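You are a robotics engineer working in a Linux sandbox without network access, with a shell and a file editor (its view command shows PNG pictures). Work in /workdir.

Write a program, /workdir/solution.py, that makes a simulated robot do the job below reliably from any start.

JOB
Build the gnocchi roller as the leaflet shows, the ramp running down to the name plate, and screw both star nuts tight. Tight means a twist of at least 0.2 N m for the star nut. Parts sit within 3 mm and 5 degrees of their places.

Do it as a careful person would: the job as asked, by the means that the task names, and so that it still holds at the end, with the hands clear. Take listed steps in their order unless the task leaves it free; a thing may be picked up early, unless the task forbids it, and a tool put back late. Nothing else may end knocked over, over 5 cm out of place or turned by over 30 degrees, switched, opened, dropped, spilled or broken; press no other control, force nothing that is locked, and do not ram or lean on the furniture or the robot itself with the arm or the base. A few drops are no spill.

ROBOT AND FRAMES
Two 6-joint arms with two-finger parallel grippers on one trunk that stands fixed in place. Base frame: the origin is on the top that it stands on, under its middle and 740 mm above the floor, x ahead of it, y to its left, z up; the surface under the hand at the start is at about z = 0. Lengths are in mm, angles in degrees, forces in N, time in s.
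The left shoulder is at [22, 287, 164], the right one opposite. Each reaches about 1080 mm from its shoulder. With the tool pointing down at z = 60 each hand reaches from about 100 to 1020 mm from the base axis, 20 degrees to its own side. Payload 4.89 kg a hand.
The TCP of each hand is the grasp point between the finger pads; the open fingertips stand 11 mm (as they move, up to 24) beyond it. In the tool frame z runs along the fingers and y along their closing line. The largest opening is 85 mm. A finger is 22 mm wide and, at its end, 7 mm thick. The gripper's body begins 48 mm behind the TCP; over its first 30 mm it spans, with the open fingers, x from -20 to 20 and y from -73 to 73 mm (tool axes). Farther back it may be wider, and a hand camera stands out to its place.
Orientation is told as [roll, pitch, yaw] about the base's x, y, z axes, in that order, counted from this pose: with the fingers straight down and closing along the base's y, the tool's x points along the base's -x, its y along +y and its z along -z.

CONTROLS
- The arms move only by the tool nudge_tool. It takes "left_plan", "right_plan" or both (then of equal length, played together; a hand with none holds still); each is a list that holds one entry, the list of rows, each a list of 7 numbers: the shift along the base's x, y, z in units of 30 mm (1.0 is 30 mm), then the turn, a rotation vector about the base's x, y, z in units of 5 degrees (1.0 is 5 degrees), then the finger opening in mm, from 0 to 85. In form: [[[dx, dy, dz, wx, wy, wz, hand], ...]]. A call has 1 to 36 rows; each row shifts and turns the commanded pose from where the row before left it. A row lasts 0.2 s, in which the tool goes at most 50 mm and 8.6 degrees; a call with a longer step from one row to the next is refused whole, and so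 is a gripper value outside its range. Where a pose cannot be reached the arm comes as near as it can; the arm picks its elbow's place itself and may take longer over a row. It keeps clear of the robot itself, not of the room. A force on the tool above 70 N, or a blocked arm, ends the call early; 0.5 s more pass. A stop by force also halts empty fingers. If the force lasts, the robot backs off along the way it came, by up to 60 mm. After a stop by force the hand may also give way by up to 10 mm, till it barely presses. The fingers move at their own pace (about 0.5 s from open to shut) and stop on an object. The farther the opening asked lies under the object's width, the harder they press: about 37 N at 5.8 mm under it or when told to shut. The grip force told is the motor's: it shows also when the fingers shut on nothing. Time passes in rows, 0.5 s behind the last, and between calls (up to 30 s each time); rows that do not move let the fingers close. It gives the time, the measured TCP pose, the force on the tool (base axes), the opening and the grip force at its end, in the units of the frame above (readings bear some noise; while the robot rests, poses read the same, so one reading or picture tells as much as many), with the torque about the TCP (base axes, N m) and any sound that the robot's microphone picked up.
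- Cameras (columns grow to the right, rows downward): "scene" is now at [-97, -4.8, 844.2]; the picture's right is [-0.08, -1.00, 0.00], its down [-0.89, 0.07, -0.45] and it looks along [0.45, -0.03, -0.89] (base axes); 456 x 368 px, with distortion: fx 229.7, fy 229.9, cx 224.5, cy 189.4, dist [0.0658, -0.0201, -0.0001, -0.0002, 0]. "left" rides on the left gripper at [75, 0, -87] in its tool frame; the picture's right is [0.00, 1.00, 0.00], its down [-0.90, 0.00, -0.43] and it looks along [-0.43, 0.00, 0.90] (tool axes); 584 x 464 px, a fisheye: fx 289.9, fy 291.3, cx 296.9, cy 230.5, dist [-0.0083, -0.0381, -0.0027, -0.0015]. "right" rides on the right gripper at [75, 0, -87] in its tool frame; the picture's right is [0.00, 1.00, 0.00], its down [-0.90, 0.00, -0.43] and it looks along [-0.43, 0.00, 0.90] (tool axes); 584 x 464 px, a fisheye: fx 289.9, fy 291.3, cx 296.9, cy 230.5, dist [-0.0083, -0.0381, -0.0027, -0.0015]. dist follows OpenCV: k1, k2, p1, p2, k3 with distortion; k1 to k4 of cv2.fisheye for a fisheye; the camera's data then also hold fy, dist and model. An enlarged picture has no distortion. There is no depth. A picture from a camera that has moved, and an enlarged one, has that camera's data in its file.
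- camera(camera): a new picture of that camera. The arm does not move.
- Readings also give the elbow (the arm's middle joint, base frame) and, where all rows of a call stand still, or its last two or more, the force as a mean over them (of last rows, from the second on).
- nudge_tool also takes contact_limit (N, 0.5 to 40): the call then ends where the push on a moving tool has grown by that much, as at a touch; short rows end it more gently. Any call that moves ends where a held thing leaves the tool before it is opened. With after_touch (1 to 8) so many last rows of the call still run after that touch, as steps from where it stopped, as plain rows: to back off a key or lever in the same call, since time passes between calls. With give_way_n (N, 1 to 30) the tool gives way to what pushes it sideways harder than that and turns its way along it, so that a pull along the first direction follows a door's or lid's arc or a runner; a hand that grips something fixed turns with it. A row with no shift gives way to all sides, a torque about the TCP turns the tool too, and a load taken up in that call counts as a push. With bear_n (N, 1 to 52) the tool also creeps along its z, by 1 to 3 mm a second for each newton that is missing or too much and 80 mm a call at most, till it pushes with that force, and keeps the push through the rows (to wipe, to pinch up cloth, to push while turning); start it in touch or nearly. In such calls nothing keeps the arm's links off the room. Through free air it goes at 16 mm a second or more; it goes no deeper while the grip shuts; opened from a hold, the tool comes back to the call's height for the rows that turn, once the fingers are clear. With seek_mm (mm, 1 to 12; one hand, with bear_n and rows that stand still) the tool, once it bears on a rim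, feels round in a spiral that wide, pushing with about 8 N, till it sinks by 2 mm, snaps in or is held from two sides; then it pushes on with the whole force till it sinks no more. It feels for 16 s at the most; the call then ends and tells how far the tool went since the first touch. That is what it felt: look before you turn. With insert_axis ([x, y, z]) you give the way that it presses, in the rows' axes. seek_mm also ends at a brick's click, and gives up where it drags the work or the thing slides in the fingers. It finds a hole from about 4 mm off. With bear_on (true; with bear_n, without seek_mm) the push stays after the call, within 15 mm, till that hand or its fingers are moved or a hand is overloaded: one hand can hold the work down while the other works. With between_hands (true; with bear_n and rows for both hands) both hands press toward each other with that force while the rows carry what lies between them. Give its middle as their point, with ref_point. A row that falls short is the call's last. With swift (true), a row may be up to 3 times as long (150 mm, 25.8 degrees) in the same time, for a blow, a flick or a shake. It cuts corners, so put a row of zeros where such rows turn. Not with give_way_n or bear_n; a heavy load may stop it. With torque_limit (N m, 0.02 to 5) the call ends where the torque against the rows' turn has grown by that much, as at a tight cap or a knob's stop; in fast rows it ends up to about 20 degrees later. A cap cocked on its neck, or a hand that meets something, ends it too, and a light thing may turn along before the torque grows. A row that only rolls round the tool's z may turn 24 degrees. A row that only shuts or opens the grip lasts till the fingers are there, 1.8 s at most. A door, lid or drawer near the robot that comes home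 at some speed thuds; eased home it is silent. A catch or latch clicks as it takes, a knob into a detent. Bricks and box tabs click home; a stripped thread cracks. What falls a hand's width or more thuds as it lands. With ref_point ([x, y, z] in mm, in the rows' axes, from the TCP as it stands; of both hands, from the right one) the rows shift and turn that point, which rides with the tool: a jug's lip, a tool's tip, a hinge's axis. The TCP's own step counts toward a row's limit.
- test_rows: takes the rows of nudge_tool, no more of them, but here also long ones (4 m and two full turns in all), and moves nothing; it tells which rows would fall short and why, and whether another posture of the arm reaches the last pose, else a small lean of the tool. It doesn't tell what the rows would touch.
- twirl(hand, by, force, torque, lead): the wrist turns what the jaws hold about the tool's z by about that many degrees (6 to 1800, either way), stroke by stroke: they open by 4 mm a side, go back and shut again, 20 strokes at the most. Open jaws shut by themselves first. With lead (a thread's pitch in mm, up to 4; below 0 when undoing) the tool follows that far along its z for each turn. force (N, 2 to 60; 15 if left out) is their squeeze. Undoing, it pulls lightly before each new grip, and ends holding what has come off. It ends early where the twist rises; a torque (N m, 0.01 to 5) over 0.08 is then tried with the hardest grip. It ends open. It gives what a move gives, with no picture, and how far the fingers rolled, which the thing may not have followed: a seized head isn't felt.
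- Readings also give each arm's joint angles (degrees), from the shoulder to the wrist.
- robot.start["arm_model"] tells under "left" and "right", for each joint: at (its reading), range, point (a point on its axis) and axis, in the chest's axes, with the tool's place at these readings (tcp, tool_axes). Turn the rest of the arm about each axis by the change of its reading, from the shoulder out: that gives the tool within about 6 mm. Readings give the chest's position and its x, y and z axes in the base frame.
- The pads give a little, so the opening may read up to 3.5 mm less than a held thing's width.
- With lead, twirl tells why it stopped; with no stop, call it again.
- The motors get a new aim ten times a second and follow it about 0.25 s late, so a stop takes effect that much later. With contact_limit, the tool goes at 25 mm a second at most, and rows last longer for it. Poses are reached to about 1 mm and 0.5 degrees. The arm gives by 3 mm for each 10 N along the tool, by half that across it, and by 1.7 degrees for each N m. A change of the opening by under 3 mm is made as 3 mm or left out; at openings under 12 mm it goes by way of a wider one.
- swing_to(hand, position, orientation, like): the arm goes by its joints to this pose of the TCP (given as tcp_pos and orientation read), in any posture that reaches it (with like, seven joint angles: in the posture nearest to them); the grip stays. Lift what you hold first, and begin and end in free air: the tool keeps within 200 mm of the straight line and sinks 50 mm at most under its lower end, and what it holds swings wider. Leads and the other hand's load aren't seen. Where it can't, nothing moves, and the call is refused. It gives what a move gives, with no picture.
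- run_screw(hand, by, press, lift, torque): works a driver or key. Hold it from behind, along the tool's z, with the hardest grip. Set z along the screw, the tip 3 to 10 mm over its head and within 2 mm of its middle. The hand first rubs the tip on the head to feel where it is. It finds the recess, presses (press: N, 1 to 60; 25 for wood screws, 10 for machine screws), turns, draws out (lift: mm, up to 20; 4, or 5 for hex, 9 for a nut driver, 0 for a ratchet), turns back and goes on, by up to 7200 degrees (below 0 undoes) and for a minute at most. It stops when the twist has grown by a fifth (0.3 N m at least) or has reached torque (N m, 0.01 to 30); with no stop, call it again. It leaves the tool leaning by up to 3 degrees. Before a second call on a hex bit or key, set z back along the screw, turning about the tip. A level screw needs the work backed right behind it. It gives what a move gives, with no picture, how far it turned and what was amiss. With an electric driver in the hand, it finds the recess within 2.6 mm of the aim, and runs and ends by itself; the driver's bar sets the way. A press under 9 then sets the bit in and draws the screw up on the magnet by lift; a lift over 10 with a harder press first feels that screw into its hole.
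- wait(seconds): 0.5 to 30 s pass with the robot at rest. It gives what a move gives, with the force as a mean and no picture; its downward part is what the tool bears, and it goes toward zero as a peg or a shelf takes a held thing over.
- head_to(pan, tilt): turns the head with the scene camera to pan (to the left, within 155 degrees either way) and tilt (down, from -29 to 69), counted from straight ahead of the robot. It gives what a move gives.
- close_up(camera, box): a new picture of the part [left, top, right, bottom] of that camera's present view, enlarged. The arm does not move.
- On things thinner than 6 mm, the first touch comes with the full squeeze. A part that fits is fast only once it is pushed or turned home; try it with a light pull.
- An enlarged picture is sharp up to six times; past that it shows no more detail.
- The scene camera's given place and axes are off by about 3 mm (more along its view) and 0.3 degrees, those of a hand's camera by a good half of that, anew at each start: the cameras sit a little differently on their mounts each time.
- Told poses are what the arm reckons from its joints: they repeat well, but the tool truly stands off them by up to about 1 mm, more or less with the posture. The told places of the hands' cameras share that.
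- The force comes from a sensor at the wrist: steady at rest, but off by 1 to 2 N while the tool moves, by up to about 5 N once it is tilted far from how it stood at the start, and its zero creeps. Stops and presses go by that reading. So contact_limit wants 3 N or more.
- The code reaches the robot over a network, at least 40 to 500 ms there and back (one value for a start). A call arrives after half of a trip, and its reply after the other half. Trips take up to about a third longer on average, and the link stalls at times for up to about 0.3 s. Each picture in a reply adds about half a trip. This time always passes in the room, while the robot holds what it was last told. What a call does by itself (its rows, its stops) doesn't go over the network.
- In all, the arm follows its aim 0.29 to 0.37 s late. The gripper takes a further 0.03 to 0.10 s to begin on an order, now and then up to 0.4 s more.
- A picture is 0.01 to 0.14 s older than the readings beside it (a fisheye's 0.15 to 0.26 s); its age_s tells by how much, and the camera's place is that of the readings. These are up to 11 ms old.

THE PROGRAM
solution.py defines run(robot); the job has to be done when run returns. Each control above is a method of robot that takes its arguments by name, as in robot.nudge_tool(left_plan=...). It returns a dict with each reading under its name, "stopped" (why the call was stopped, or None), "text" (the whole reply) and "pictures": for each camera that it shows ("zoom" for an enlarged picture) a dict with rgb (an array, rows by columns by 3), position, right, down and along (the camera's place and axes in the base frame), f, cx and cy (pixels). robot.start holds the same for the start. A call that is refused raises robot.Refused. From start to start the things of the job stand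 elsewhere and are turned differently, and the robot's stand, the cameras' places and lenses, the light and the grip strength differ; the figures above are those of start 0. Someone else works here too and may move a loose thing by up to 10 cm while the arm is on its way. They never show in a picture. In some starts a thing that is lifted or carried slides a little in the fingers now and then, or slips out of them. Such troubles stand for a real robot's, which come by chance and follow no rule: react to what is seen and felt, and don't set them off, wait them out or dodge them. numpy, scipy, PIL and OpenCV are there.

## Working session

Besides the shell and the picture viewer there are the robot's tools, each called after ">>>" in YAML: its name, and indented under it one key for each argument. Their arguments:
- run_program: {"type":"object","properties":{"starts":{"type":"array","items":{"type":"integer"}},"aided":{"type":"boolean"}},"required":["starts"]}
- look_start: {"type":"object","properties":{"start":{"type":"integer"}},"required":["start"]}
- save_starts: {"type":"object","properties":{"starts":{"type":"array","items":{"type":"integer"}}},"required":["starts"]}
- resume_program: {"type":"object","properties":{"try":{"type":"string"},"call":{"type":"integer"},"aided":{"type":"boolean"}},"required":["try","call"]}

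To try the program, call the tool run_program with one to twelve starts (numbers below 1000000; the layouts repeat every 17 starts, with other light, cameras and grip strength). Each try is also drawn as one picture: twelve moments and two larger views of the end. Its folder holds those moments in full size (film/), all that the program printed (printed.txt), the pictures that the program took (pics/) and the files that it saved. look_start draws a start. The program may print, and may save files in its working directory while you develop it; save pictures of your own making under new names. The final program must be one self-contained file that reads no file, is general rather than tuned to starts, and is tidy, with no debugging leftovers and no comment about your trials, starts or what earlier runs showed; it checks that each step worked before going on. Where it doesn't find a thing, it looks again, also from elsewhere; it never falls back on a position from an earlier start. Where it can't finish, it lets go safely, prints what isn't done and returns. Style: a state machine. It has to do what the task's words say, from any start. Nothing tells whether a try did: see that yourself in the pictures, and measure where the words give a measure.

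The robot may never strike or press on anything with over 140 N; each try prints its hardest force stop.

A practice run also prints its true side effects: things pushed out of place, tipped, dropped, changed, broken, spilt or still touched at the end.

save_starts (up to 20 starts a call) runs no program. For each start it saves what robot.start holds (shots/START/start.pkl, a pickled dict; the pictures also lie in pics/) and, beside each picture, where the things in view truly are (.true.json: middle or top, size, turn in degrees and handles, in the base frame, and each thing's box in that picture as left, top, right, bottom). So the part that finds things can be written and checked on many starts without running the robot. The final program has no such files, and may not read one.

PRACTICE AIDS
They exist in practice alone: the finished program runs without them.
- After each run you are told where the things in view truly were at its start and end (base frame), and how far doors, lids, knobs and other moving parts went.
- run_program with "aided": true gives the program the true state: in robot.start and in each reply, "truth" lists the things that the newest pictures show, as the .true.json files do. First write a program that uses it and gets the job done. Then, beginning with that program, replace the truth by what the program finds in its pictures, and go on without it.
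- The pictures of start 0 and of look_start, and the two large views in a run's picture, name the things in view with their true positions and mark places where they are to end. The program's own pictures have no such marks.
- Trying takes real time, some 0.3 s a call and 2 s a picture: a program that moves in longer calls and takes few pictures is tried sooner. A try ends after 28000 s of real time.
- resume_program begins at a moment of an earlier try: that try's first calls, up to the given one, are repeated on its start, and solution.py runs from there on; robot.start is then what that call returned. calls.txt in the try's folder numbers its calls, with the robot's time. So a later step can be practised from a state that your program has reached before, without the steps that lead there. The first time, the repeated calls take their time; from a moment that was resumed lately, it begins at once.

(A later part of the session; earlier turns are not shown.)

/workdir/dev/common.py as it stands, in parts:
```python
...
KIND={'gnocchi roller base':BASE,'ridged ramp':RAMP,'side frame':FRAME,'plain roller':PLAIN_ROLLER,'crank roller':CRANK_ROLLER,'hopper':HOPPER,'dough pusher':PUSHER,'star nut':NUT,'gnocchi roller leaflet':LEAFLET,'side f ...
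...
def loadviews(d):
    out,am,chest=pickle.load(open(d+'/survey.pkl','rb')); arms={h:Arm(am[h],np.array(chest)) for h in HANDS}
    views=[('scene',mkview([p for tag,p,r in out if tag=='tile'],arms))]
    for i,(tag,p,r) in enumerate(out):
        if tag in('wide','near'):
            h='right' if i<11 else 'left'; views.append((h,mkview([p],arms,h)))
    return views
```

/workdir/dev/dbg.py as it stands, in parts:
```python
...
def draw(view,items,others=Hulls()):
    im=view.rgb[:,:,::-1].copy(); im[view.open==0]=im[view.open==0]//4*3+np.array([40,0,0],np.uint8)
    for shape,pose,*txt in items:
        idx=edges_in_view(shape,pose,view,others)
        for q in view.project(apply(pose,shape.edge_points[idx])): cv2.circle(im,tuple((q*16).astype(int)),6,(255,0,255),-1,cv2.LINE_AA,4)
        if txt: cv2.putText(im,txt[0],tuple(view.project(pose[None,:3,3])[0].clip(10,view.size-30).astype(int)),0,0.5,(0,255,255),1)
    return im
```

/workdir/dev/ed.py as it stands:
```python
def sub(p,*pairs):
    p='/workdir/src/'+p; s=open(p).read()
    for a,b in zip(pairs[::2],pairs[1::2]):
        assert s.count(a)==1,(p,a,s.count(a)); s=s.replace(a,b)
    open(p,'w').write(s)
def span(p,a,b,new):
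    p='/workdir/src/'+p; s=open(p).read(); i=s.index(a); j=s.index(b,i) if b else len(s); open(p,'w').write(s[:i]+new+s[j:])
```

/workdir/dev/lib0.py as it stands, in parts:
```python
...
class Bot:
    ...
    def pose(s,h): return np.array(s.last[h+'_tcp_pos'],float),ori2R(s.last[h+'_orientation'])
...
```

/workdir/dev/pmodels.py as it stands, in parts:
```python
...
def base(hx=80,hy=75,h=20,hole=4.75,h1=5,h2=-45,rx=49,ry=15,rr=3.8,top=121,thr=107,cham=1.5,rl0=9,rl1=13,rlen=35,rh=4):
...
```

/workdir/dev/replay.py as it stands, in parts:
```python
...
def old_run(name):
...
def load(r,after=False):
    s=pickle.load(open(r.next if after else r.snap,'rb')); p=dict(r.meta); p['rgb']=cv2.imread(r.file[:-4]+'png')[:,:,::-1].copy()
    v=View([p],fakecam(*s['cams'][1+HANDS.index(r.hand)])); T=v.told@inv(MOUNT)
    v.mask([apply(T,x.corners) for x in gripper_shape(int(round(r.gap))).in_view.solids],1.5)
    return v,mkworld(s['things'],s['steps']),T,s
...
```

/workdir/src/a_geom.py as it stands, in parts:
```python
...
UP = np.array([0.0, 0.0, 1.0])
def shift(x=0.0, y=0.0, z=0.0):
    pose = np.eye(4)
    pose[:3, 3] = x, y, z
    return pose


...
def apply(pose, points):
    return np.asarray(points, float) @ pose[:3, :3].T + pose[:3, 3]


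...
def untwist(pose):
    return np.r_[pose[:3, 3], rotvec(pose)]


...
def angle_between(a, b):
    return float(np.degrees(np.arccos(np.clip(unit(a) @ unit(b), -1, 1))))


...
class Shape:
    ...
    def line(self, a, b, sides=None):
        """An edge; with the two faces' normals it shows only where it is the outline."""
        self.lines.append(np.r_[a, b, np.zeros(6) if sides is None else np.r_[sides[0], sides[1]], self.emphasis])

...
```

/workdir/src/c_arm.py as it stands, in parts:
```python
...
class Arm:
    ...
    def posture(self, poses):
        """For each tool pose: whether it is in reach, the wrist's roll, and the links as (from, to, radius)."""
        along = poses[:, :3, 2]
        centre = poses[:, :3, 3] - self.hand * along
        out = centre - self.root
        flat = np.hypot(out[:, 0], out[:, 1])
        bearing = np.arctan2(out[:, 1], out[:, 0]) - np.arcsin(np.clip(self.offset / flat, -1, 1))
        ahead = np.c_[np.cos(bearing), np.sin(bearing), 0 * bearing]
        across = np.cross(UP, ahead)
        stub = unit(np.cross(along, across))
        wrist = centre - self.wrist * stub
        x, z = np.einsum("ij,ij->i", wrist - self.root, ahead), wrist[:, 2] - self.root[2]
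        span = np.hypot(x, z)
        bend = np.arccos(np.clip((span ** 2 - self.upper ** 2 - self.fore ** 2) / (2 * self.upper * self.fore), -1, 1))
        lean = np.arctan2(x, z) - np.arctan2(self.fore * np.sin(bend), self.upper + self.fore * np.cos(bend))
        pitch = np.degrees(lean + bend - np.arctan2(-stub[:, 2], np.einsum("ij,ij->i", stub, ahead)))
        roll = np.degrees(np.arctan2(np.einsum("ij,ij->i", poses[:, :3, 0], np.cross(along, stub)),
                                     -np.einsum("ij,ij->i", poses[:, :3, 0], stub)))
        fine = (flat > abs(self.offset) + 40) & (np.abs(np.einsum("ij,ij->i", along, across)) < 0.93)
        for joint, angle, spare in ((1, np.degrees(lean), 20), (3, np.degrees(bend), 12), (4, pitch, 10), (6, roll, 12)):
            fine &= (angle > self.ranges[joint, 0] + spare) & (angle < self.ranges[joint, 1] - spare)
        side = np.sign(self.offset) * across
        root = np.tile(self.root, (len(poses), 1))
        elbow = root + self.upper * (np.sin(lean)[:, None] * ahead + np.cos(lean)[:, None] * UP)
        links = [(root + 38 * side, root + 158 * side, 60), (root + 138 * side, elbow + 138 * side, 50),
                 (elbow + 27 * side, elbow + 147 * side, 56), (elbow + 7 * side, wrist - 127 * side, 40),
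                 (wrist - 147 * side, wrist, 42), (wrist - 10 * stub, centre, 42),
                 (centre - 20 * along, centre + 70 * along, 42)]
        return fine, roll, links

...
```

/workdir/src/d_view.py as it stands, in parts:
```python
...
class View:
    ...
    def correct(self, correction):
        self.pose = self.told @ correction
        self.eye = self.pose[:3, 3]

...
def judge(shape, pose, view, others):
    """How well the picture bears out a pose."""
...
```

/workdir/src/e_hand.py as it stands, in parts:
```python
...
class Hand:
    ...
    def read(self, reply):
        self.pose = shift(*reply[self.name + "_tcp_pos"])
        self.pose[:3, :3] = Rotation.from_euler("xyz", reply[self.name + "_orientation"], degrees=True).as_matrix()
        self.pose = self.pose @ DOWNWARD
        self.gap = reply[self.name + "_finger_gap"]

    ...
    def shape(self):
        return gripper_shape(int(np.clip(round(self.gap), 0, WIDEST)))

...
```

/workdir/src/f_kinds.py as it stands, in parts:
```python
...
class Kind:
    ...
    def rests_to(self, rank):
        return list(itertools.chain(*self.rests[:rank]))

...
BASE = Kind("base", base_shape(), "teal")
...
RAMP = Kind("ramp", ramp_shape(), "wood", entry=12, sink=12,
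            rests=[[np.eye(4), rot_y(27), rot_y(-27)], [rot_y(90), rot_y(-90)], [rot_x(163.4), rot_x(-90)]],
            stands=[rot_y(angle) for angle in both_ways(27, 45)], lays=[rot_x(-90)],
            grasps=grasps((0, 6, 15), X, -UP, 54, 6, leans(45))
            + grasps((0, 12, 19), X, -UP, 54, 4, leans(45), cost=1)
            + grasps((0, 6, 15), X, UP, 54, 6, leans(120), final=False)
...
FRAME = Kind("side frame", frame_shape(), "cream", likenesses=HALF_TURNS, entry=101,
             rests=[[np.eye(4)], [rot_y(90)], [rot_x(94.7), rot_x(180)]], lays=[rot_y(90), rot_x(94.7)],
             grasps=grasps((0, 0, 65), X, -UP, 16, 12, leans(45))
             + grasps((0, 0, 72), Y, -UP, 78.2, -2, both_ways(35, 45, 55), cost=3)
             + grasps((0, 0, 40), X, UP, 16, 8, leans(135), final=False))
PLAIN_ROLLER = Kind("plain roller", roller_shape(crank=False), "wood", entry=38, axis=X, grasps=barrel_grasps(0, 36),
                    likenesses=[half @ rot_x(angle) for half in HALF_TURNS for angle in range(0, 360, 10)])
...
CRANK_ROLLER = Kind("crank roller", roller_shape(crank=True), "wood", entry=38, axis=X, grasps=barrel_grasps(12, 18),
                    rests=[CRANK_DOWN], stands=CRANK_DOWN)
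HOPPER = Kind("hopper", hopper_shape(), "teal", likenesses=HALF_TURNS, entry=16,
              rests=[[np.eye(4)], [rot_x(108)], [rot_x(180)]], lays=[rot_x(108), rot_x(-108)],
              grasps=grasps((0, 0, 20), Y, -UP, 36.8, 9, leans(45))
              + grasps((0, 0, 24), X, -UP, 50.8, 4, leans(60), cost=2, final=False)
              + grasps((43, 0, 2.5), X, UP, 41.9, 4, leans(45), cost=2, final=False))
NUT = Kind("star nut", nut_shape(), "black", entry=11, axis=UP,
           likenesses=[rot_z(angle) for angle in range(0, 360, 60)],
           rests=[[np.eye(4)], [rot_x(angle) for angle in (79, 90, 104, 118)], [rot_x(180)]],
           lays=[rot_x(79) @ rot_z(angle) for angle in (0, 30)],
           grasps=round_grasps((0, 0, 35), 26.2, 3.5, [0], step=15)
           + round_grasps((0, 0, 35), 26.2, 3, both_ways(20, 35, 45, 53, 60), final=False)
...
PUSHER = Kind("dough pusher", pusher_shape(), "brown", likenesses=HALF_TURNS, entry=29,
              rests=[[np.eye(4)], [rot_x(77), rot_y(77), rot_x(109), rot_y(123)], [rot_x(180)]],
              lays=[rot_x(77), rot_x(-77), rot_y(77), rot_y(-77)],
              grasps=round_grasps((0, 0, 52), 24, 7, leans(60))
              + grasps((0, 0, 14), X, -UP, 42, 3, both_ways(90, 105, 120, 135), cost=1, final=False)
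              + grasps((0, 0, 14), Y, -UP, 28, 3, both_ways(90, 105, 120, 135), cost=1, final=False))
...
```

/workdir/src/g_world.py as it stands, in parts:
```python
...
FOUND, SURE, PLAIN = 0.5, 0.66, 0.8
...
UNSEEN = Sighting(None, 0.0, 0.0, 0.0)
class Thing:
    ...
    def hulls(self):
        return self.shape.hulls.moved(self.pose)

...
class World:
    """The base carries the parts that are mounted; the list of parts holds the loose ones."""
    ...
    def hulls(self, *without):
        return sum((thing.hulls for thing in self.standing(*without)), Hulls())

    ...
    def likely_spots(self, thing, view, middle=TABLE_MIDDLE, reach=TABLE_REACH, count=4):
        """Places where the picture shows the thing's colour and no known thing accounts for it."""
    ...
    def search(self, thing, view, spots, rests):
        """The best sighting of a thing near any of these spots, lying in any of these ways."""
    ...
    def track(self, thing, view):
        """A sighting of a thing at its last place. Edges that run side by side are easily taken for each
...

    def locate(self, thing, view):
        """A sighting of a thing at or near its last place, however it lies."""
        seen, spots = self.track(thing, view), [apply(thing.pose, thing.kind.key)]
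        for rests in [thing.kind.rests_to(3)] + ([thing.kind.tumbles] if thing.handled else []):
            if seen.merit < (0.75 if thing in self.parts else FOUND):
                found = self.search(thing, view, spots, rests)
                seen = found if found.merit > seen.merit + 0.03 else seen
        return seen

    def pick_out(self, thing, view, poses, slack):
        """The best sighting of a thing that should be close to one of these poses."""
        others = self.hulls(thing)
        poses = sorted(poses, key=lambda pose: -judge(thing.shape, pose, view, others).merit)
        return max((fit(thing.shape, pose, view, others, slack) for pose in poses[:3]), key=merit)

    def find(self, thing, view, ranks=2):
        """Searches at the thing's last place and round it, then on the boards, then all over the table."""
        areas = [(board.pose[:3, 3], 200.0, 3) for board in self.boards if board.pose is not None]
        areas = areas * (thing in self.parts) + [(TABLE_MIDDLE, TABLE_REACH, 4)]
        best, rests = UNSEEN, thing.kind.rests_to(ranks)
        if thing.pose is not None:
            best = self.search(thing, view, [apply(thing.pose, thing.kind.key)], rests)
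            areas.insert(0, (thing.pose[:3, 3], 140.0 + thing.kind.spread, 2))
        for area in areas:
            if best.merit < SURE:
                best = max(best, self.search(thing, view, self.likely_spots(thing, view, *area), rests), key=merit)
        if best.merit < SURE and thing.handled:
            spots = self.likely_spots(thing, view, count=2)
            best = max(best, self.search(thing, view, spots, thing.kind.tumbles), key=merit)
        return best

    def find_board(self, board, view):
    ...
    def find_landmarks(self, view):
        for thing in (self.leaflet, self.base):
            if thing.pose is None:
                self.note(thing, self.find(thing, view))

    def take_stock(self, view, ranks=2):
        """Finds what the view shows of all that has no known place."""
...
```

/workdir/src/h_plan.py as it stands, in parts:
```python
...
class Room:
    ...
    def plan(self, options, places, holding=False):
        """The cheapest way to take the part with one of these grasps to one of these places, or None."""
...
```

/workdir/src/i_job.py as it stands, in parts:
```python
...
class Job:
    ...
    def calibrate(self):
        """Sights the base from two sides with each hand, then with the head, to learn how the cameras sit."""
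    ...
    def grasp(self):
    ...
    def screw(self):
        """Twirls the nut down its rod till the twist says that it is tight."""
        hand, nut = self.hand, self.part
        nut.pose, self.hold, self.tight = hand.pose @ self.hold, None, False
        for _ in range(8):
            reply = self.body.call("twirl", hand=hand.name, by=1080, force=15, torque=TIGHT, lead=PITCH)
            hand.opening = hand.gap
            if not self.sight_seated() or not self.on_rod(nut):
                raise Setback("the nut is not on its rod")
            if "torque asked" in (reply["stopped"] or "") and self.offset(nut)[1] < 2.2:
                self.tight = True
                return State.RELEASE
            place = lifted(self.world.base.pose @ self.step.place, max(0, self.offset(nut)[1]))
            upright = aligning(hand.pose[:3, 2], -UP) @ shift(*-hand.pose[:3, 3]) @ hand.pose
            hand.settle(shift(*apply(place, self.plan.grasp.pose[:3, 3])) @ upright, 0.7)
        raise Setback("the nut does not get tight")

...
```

```bash
cd /workdir; python3 - <<'EOF'
exec(open('dev/ed.py').read())
sub('c_arm.py','''        for joint, angle, spare in ((1, np.degrees(lean), 20), (3, np.degrees(bend), 12), (4, pitch, 10), (6, roll, 12)):
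''','''        lean_angle, bend_angle = np.degrees([lean, bend])
        for joint, angle, spare in ((1, lean_angle, 20), (3, bend_angle, 12), (4, pitch, 10), (6, roll, 12)):
''')
sub('i_job.py','shift(*apply(place, self.plan.grasp.pose[:3, 3]))','shift(*apply(place, self.plan.grasp.pose[2, 3] * UP))')
span('g_world.py','    def locate(','    def pick_out(','''    def locate(self, thing, view):
        """A sighting of a thing at or near its last place, however it lies."""
        seen, spots = self.track(thing, view), [apply(thing.pose, thing.kind.key)]
        if seen.merit < (0.75 if thing in self.parts else FOUND):
            found = self.search(thing, view, spots, thing.kind.rests_to(3))
            seen = found if found.merit > seen.merit + 0.03 else seen
        return self.or_fallen(seen, thing, view, spots) if seen.merit < 0.75 else seen

    def or_fallen(self, seen, thing, view, spots):
        """This sighting, or a clearly better one of a part that has been handled and now lies askew."""
        found = self.search(thing, view, spots, thing.kind.tumbles) if thing.handled else UNSEEN
        return found if found.merit > max(0.6, seen.merit + 0.04) else seen

''')
sub('g_world.py','''        if best.merit < SURE and thing.handled:
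            spots = self.likely_spots(thing, view, count=2)
            best = max(best, self.search(thing, view, spots, thing.kind.tumbles), key=merit)
        return best
''','''        if best.merit < SURE and thing.handled:
            return self.or_fallen(best, thing, view, self.likely_spots(thing, view, count=2))
        return best
''')
EOF
cat > dev/t_find.py <<'EOF'
exec(open('/workdir/dev/common.py').read())
TR=pickle.load(open('/workdir/dev/truths.pkl','rb'))
for d in sorted(TR):
    if len(sys.argv)>1 and d.split('start')[1] not in sys.argv[1:]: continue
    v=loadviews(d)[0][1]
    w=World(); line=[]; t0=time.time(); w.find_landmarks(v)
    tb=[p for n,p in TR[d] if KIND[n] is BASE][0]
    c,_=calibrate([(v,w.base.pose)],BASE.shape,tb,w.hulls(w.base),(3,3,4,.3,.3,.3),(.4,.4,.3,.1,.1,.1)); v.correct(c); w.base.pose=tb; w.leaflet.pose=None
    w.take_stock(v)
    for t in [w.leaflet,*w.boards,*w.parts]:
        if t.pose is None: line.append('!!%s none'%t.kind.name); continue
        e=min(np.linalg.norm(t.middle-apply(p,t.shape.middle)) for n,p in TR[d] if KIND[n] is t.kind)
        line.append('%s%s %.0f/%.0f'%('!!' if e>9 else '',t.kind.name[:3],e,judge(t.kind.shape,t.pose,v,w.hulls(t)).merit*100))
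    print(d[-7:],'%.0fs'%(time.time()-t0),untwist(c).round(1),' '.join(line),flush=True)
EOF
cat > /tmp/t9.py <<'EOF'
exec(open('/workdir/dev/replay.py').read())
for k in(RAMP,FRAME,PLAIN_ROLLER,CRANK_ROLLER,HOPPER,NUT,PUSHER): print(k.name,len(k.tumbles),len(k.grasps))
r=[r for r in old_run('012_start9') if r.n==122][0]; v,w,T,s=load(r); t=w.parts[0]; t.handled=True; t0=time.time()
S=w.locate(t,v); print(S.merit,S.pose[:3,3],angle_between(S.pose[:3,2],UP),time.time()-t0); cv2.imwrite('view/a.png',draw(v,[(t.shape,S.pose)]))
EOF
export OMP_NUM_THREADS=1 OPENBLAS_NUM_THREADS=1; rm -f view/a.png; (python3 /tmp/t9.py; python3 dev/t_find.py 0 2 3 4) > /tmp/o1 2>&1 & python3 dev/t_find.py 7 8 9 15 16; wait; cat /tmp/o1
```

```text
start15 41s [ 1.7 -2.  -3.2  0.4  0.2  0. ] lea 3/70 sid 1/69 rol 1/76 ram 2/88 sid 2/84 sid 2/74 pla 1/81 cra 2/77 hop 3/92 sta 1/65 !!sta 25/60 dou 0/78
start16 42s [-0.3  0.3  1.7 -0.3 -0.   0.2] lea 1/81 sid 1/66 rol 1/78 ram 1/93 sid 1/72 sid 2/68 pla 2/81 cra 1/79 hop 2/81 sta 2/83 sta 2/54 dou 2/84
_start7 45s [ 1.6 -0.4 -2.3  0.1  0.2  0.1] lea 3/81 sid 2/62 rol 3/76 ram 2/94 sid 2/80 sid 2/74 pla 3/83 cra 4/68 hop 2/86 sta 4/81 sta 4/66 dou 1/79
_start8 36s [ 0.2  0.2 -0.2 -0.1 -0.  -0.1] lea 2/78 sid 1/64 rol 1/77 ram 1/92 sid 1/73 sid 4/64 pla 1/80 cra 2/78 hop 1/86 sta 1/78 sta 2/58 dou 1/79
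_start9 32s [ 0.5 -0.3  0.1 -0.   0.2  0.1] lea 2/74 sid 1/68 rol 2/77 ram 2/92 sid 2/70 sid 2/67 pla 5/79 cra 4/80 hop 2/86 sta 2/70 sta 4/80 dou 2/78
ramp 183 82
side frame 80 64
plain roller 7 360
crank roller 217 216
hopper 106 46
star nut 16 1104
dough pusher 52 572
0.8457235717994587 [ 528.39 -283.88   53.32] 118.95057046422866 19.815665006637573
_start0 56s [-0.7  0.9 -3.6 -0.1 -0.1 -0.1] !!lea 206/69 !!sid 29/50 rol 2/89 ram 2/90 sid 4/70 sid 5/52 pla 0/82 cra 2/79 hop 5/87 sta 2/80 !!sta 13/53 dou 1/75
_start2 39s [ 1.7 -1.1  0.4  0.1  0.1 -0. ] lea 1/73 sid 2/69 rol 1/66 ram 2/88 sid 3/89 sid 3/82 pla 4/75 cra 2/77 hop 2/75 sta 2/72 sta 2/78 dou 2/71
_start3 32s [-0.3  1.6 -2.9 -0.3 -0.   0.1] lea 3/81 sid 2/64 rol 2/74 ram 2/91 sid 2/76 sid 2/65 pla 1/79 cra 2/72 hop 2/86 sta 2/79 sta 3/78 dou 1/78
_start4 38s [-0.8 -0.7 -1.4  0.1 -0.2 -0. ] lea 3/75 sid 1/65 rol 1/74 ram 2/87 sid 2/73 sid 5/59 pla 1/82 cra 2/79 hop 2/88 sta 2/77 sta 1/83 dou 1/81
```

View /workdir/view/a.png

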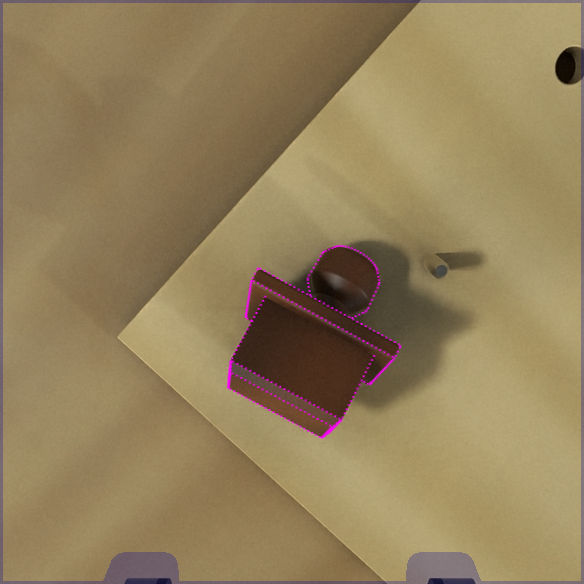

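```bash
cd /workdir; ls -la . src dev; wc -l src/*.py; cat dev/mk.sh; cat dev/log.py; cat dev/dbg.py
```

```text
.:
total 144
drwxr-xr-x 10 agent agent   4096 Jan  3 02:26 .
drwxr-xr-x 22 root  root    4096 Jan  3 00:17 ..
drwxr-xr-x  2 agent agent   4096 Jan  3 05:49 __pycache__
drwxr-xr-x  2 agent agent   4096 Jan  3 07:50 dev
drwxr-xr-x  2 agent agent   4096 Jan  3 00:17 pics
drwxr-xr-x 23 agent agent   4096 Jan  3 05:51 runs
drwxr-xr-x 19 agent agent   4096 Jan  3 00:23 shots
-rw-r--r--  1 agent agent 102694 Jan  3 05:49 solution.py
drwxr-xr-x  2 agent agent   4096 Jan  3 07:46 src
drwxr-xr-x  3 agent agent   4096 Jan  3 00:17 start0
drwxr-xr-x  2 agent agent   4096 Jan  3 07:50 view

dev:
total 2120
drwxr-xr-x  2 agent agent    4096 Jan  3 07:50 .
drwxr-xr-x 10 agent agent    4096 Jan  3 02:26 ..
-rw-r--r--  1 agent agent 2033851 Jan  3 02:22 col.pkl
-rw-r--r--  1 agent agent    1544 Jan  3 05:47 common.py
-rw-r--r--  1 agent agent     585 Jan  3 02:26 dbg.py
-rw-r--r--  1 agent agent    5972 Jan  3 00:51 dimfit.py
-rw-r--r--  1 agent agent     340 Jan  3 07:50 ed.py
-rw-r--r--  1 agent agent    1650 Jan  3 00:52 ex1.py
-rw-r--r--  1 agent agent    1935 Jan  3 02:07 ex2.py
-rw-r--r--  1 agent agent    1803 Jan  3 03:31 ex3.py
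-rwxr-xr-x  1 agent agent     257 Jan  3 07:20 lg.sh
-rw-r--r--  1 agent agent    3071 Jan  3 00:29 lib0.py
-rw-r--r--  1 agent agent    5002 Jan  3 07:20 log.py
-rw-r--r--  1 agent agent     514 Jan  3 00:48 meas.py
-rw-r--r--  1 agent agent    6351 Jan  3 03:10 mech.py
-rwxr-xr-x  1 agent agent     173 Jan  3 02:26 mk.sh
-rw-r--r--  1 agent agent     691 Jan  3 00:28 mont.py
-rw-r--r--  1 agent agent    3170 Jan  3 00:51 pmodels.py
-rw-r--r--  1 agent agent    2423 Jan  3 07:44 replay.py
-rw-r--r--  1 agent agent    1154 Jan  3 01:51 t_arm.py
-rw-r--r--  1 agent agent    3321 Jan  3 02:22 t_col.py
-rw-r--r--  1 agent agent     943 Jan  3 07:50 t_find.py
-rw-r--r--  1 agent agent     639 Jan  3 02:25 t_mast.py
-rw-r--r--  1 agent agent    2054 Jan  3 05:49 t_plan.py
-rw-r--r--  1 agent agent    1935 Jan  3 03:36 t_reach.py
-rw-r--r--  1 agent agent   21130 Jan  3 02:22 truths.pkl

src:
total 128
drwxr-xr-x  2 agent agent  4096 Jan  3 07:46 .
drwxr-xr-x 10 agent agent  4096 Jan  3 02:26 ..
-rw-r--r--  1 agent agent 12434 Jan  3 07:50 a_geom.py
-rw-r--r--  1 agent agent  5227 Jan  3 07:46 b_shapes.py
-rw-r--r--  1 agent agent  6445 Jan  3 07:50 c_arm.py
-rw-r--r--  1 agent agent 16116 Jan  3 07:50 d_view.py
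-rw-r--r--  1 agent agent  5899 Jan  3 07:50 e_hand.py
-rw-r--r--  1 agent agent  8660 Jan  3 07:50 f_kinds.py
-rw-r--r--  1 agent agent 12811 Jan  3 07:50 g_world.py
-rw-r--r--  1 agent agent 10976 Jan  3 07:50 h_plan.py
-rw-r--r--  1 agent agent 23729 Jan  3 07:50 i_job.py
   304 src/a_geom.py
   124 src/b_shapes.py
   127 src/c_arm.py
   308 src/d_view.py
   134 src/e_hand.py
   159 src/f_kinds.py
   254 src/g_world.py
   202 src/h_plan.py
   527 src/i_job.py
  2139 total
#!/bin/bash
# mk.sh [extra files...] : solution.py = src/* + extras
cd /workdir && cat src/*.py "$@" > solution.py && python3 -m py_compile solution.py && wc -l solution.py


import traceback, time as _time, os
_L=open('log.txt','w',buffering=1); _J=[None]; _T=[0.0]; _N=[0]; _TRUTH={}
def log(*a): print(*a,file=_L)
def f1(v): return '['+' '.join('%.1f'%x for x in np.ravel(v))+']'
def ps(p): return 'None' if p is None else '%s tilt%.0f yaw%.0f'%(f1(p[:3,3]),angle_between(p[:3,2],UP),heading(p[:2,0]))
def shot(tag,view,items,others=Hulls()):
    _N[0]+=1; cv2.imwrite('d%03d_%s.jpg'%(_N[0],tag.replace(' ','')),draw(view,items,others),[1,88]); return 'd%03d'%_N[0]
def wrapm(cls,name):
    def deco(f):
        old=getattr(cls,name); setattr(cls,name,lambda self,*a,**k: f(old,self,*a,**k))
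    return deco
@wrapm(Body,'call')
def _(old,s,control,**k):
    r=old(s,control,**k); _T[0]=r['time']; _N.append(1)
    extra={a:b for a,b in r.items() if not a.startswith(('left_','right_','chest','head')) and a not in('text','truth','pictures','time','stopped') and 'joints allow' not in a and not a.startswith('stopped')}
    if r['stopped'] or extra:
        h=_J[0].hand
        log('    !',control,(r['stopped'] or '').replace('the force on the tool changed by as much as was asked','touch').replace('stopped in ','').split(';')[0][:90],extra or '',*((f1(h.pose[:3,3]),'F',f1(r[h.name+'_wrist_force']),'T',r[h.name+'_torque'],'gap',h.gap) if h else ()))
    return r
for _s in State:
    if _s.value:
        def _mk(s):
            @wrapm(Job,s.value)
            def _(old,j):
                _J[0]=j; log('%s t=%.0f cpu=%.0f call~%d %s'%(s.name,_T[0],_time.process_time(),len(_N)-1,j.steps[0].name if j.steps else ''))
                try: return old(j)
                except Setback as e: log('  SETBACK',e); raise
                except Exception: log(traceback.format_exc()); raise
                finally:
                    if s.name=='CALIBRATE': log('  corr',*[f1(untwist(c.correction)*[1,1,1,10,10,10]) for c in(j.body.camera,*[h.camera for h in j.body.hands])],'base',ps(j.world.base.pose))
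                    if s.name=='GRASP': log('  gap',j.hand.gap)
                    pickle.dump(snapshot(j),open('snap%04d.pkl'%(len(_N)-1),'wb'))
        _mk(_s)
def snapshot(j):
    w=j.world
    return dict(things=[(t.kind.name,t.pose,t.clarity) for t in(w.base,w.leaflet,*w.boards,*w.parts)],steps=len(j.steps),cams=[(c.correction,c.table_tint) for c in(j.body.camera,*[h.camera for h in j.body.hands])],hands=[h.pose for h in j.body.hands],hold=j.hold)
@wrapm(Job,'adopt')
def _(old,j,p,pu):
    old(j,p,pu); G=p.part.pose@p.grasp.pose; T=p.place@p.grasp.pose
    log('  plan',pu.name,p.hand.name,'c%.1f'%p.cost,'w',p.grasp.width,'open',p.opening,p.release,'lean %.0f>%.0f'%(angle_between(G[:3,2],-UP),angle_between(T[:3,2],-UP)),'from',ps(p.part.pose),'to',ps(p.place))
_V=[None]
@wrapm(Camera,'zoom')
def _(old,c,boxes):
    _V[0]=old(c,boxes); return _V[0]
def scene_shot(w,v,tag):
    n=shot(tag,v,[(t.shape,t.pose,'%s %.2f'%(t.kind.name,t.clarity)) for t in w.standing(w.mast)])
    log('  ',n,'missing',[t.kind.name for t in(w.base,w.leaflet,*w.boards,*w.parts) if t.pose is None])
@wrapm(World,'take_stock')
def _(old,w,v,**k):
    old(w,v,**k); scene_shot(w,v,'stock')
@wrapm(World,'note')
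def _(old,w,t,s):
    if s.pose is not None and(t.pose is None or t.kind.apart(t.pose,s.pose)>6): log('   note',t.kind.name,ps(s.pose),'m%.2f'%s.merit,'' if t.pose is None else 'moved %.0f'%t.kind.apart(t.pose,s.pose))
    old(w,t,s)
@wrapm(Job,'expect')
def _(old,j,t,v):
    p=t.pose
    try: old(j,t,v)
    finally:
        o=j.world.hulls(t); s=judge(t.shape,t.pose,v,o)
        log('   see',shot('see'+t.kind.name[:5],v,[(t.shape,t.pose)],o),t.kind.name,'d',f1(np.r_[(t.pose-p)[:3,3],rotvec(t.pose@inv(p))]),'m%.2f e%.2f c%.2f s%.2f'%(s.merit,s.edges,s.colour,s.seen))
@wrapm(Job,'measure_hold')
def _(old,j,v):
    h=j.hold; old(j,v); s=judge(j.part.shape,j.part.pose,v,Hulls()); m=j.part.shape.middle
    log('   hold',shot('hold',v,[(j.part.shape,j.part.pose)]),f1(np.r_[apply(j.hold,m)-apply(h,m),rotvec(j.hold@inv(h))]),'m%.2f e%.2f c%.2f s%.2f'%(s.merit,s.edges,s.colour,s.seen),'gap',j.hand.gap)
@wrapm(Job,'sight_seat')
def _(old,j):
    b=j.world.base; p=b.pose; g=old(j); o=j.world.hulls(b); s=judge(b.shape,b.pose,_V[0],o)
    log('   base',shot('base',_V[0],[(b.shape,b.pose)],o),f1(untwist(inv(p)@b.pose)),'m%.2f s%.2f'%(s.merit,s.seen),'to go',f1(np.r_[(g-j.hand.pose)[:3,3],rotvec(g@inv(j.hand.pose))])); j._goal=g
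    return g
@wrapm(Job,'sight_seated')
def _(old,j):
    b=j.world.base; p=b.pose; r=old(j); o=j.world.hulls(j.part); s=judge(j.part.shape,j.part.pose,_V[0],o)
    log('   seated',shot('seated',_V[0],[(j.part.shape,j.part.pose)],o),r,'off',f1(j.offset(j.part)),'m%.2f s%.2f'%(s.merit,s.seen),'base',f1(untwist(inv(p)@b.pose)))
    return r
@wrapm(Hand,'feel')
def _(old,h,target,force,**k):
    r=old(h,target,force,**k)
    if r: log('    feel short by',f1((h.pose-target)[:3,3]))
    return r
@wrapm(Hand,'reaches')
def _(old,h,stops):
    r=old(h,stops)
    if not r: log('    unreachable',h.name,ps(stops[-1]))
    return r


import pickle
np.set_printoptions(precision=2,suppress=True,linewidth=200)
def draw(view,items,others=Hulls()):
    im=view.rgb[:,:,::-1].copy(); im[view.open==0]=im[view.open==0]//4*3+np.array([40,0,0],np.uint8)
    for shape,pose,*txt in items:
        idx=edges_in_view(shape,pose,view,others)
        for q in view.project(apply(pose,shape.edge_points[idx])): cv2.circle(im,tuple((q*16).astype(int)),6,(255,0,255),-1,cv2.LINE_AA,4)
        if txt: cv2.putText(im,txt[0],tuple(view.project(pose[None,:3,3])[0].clip(10,view.size-30).astype(int)),0,0.5,(0,255,255),1)
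    return im
```

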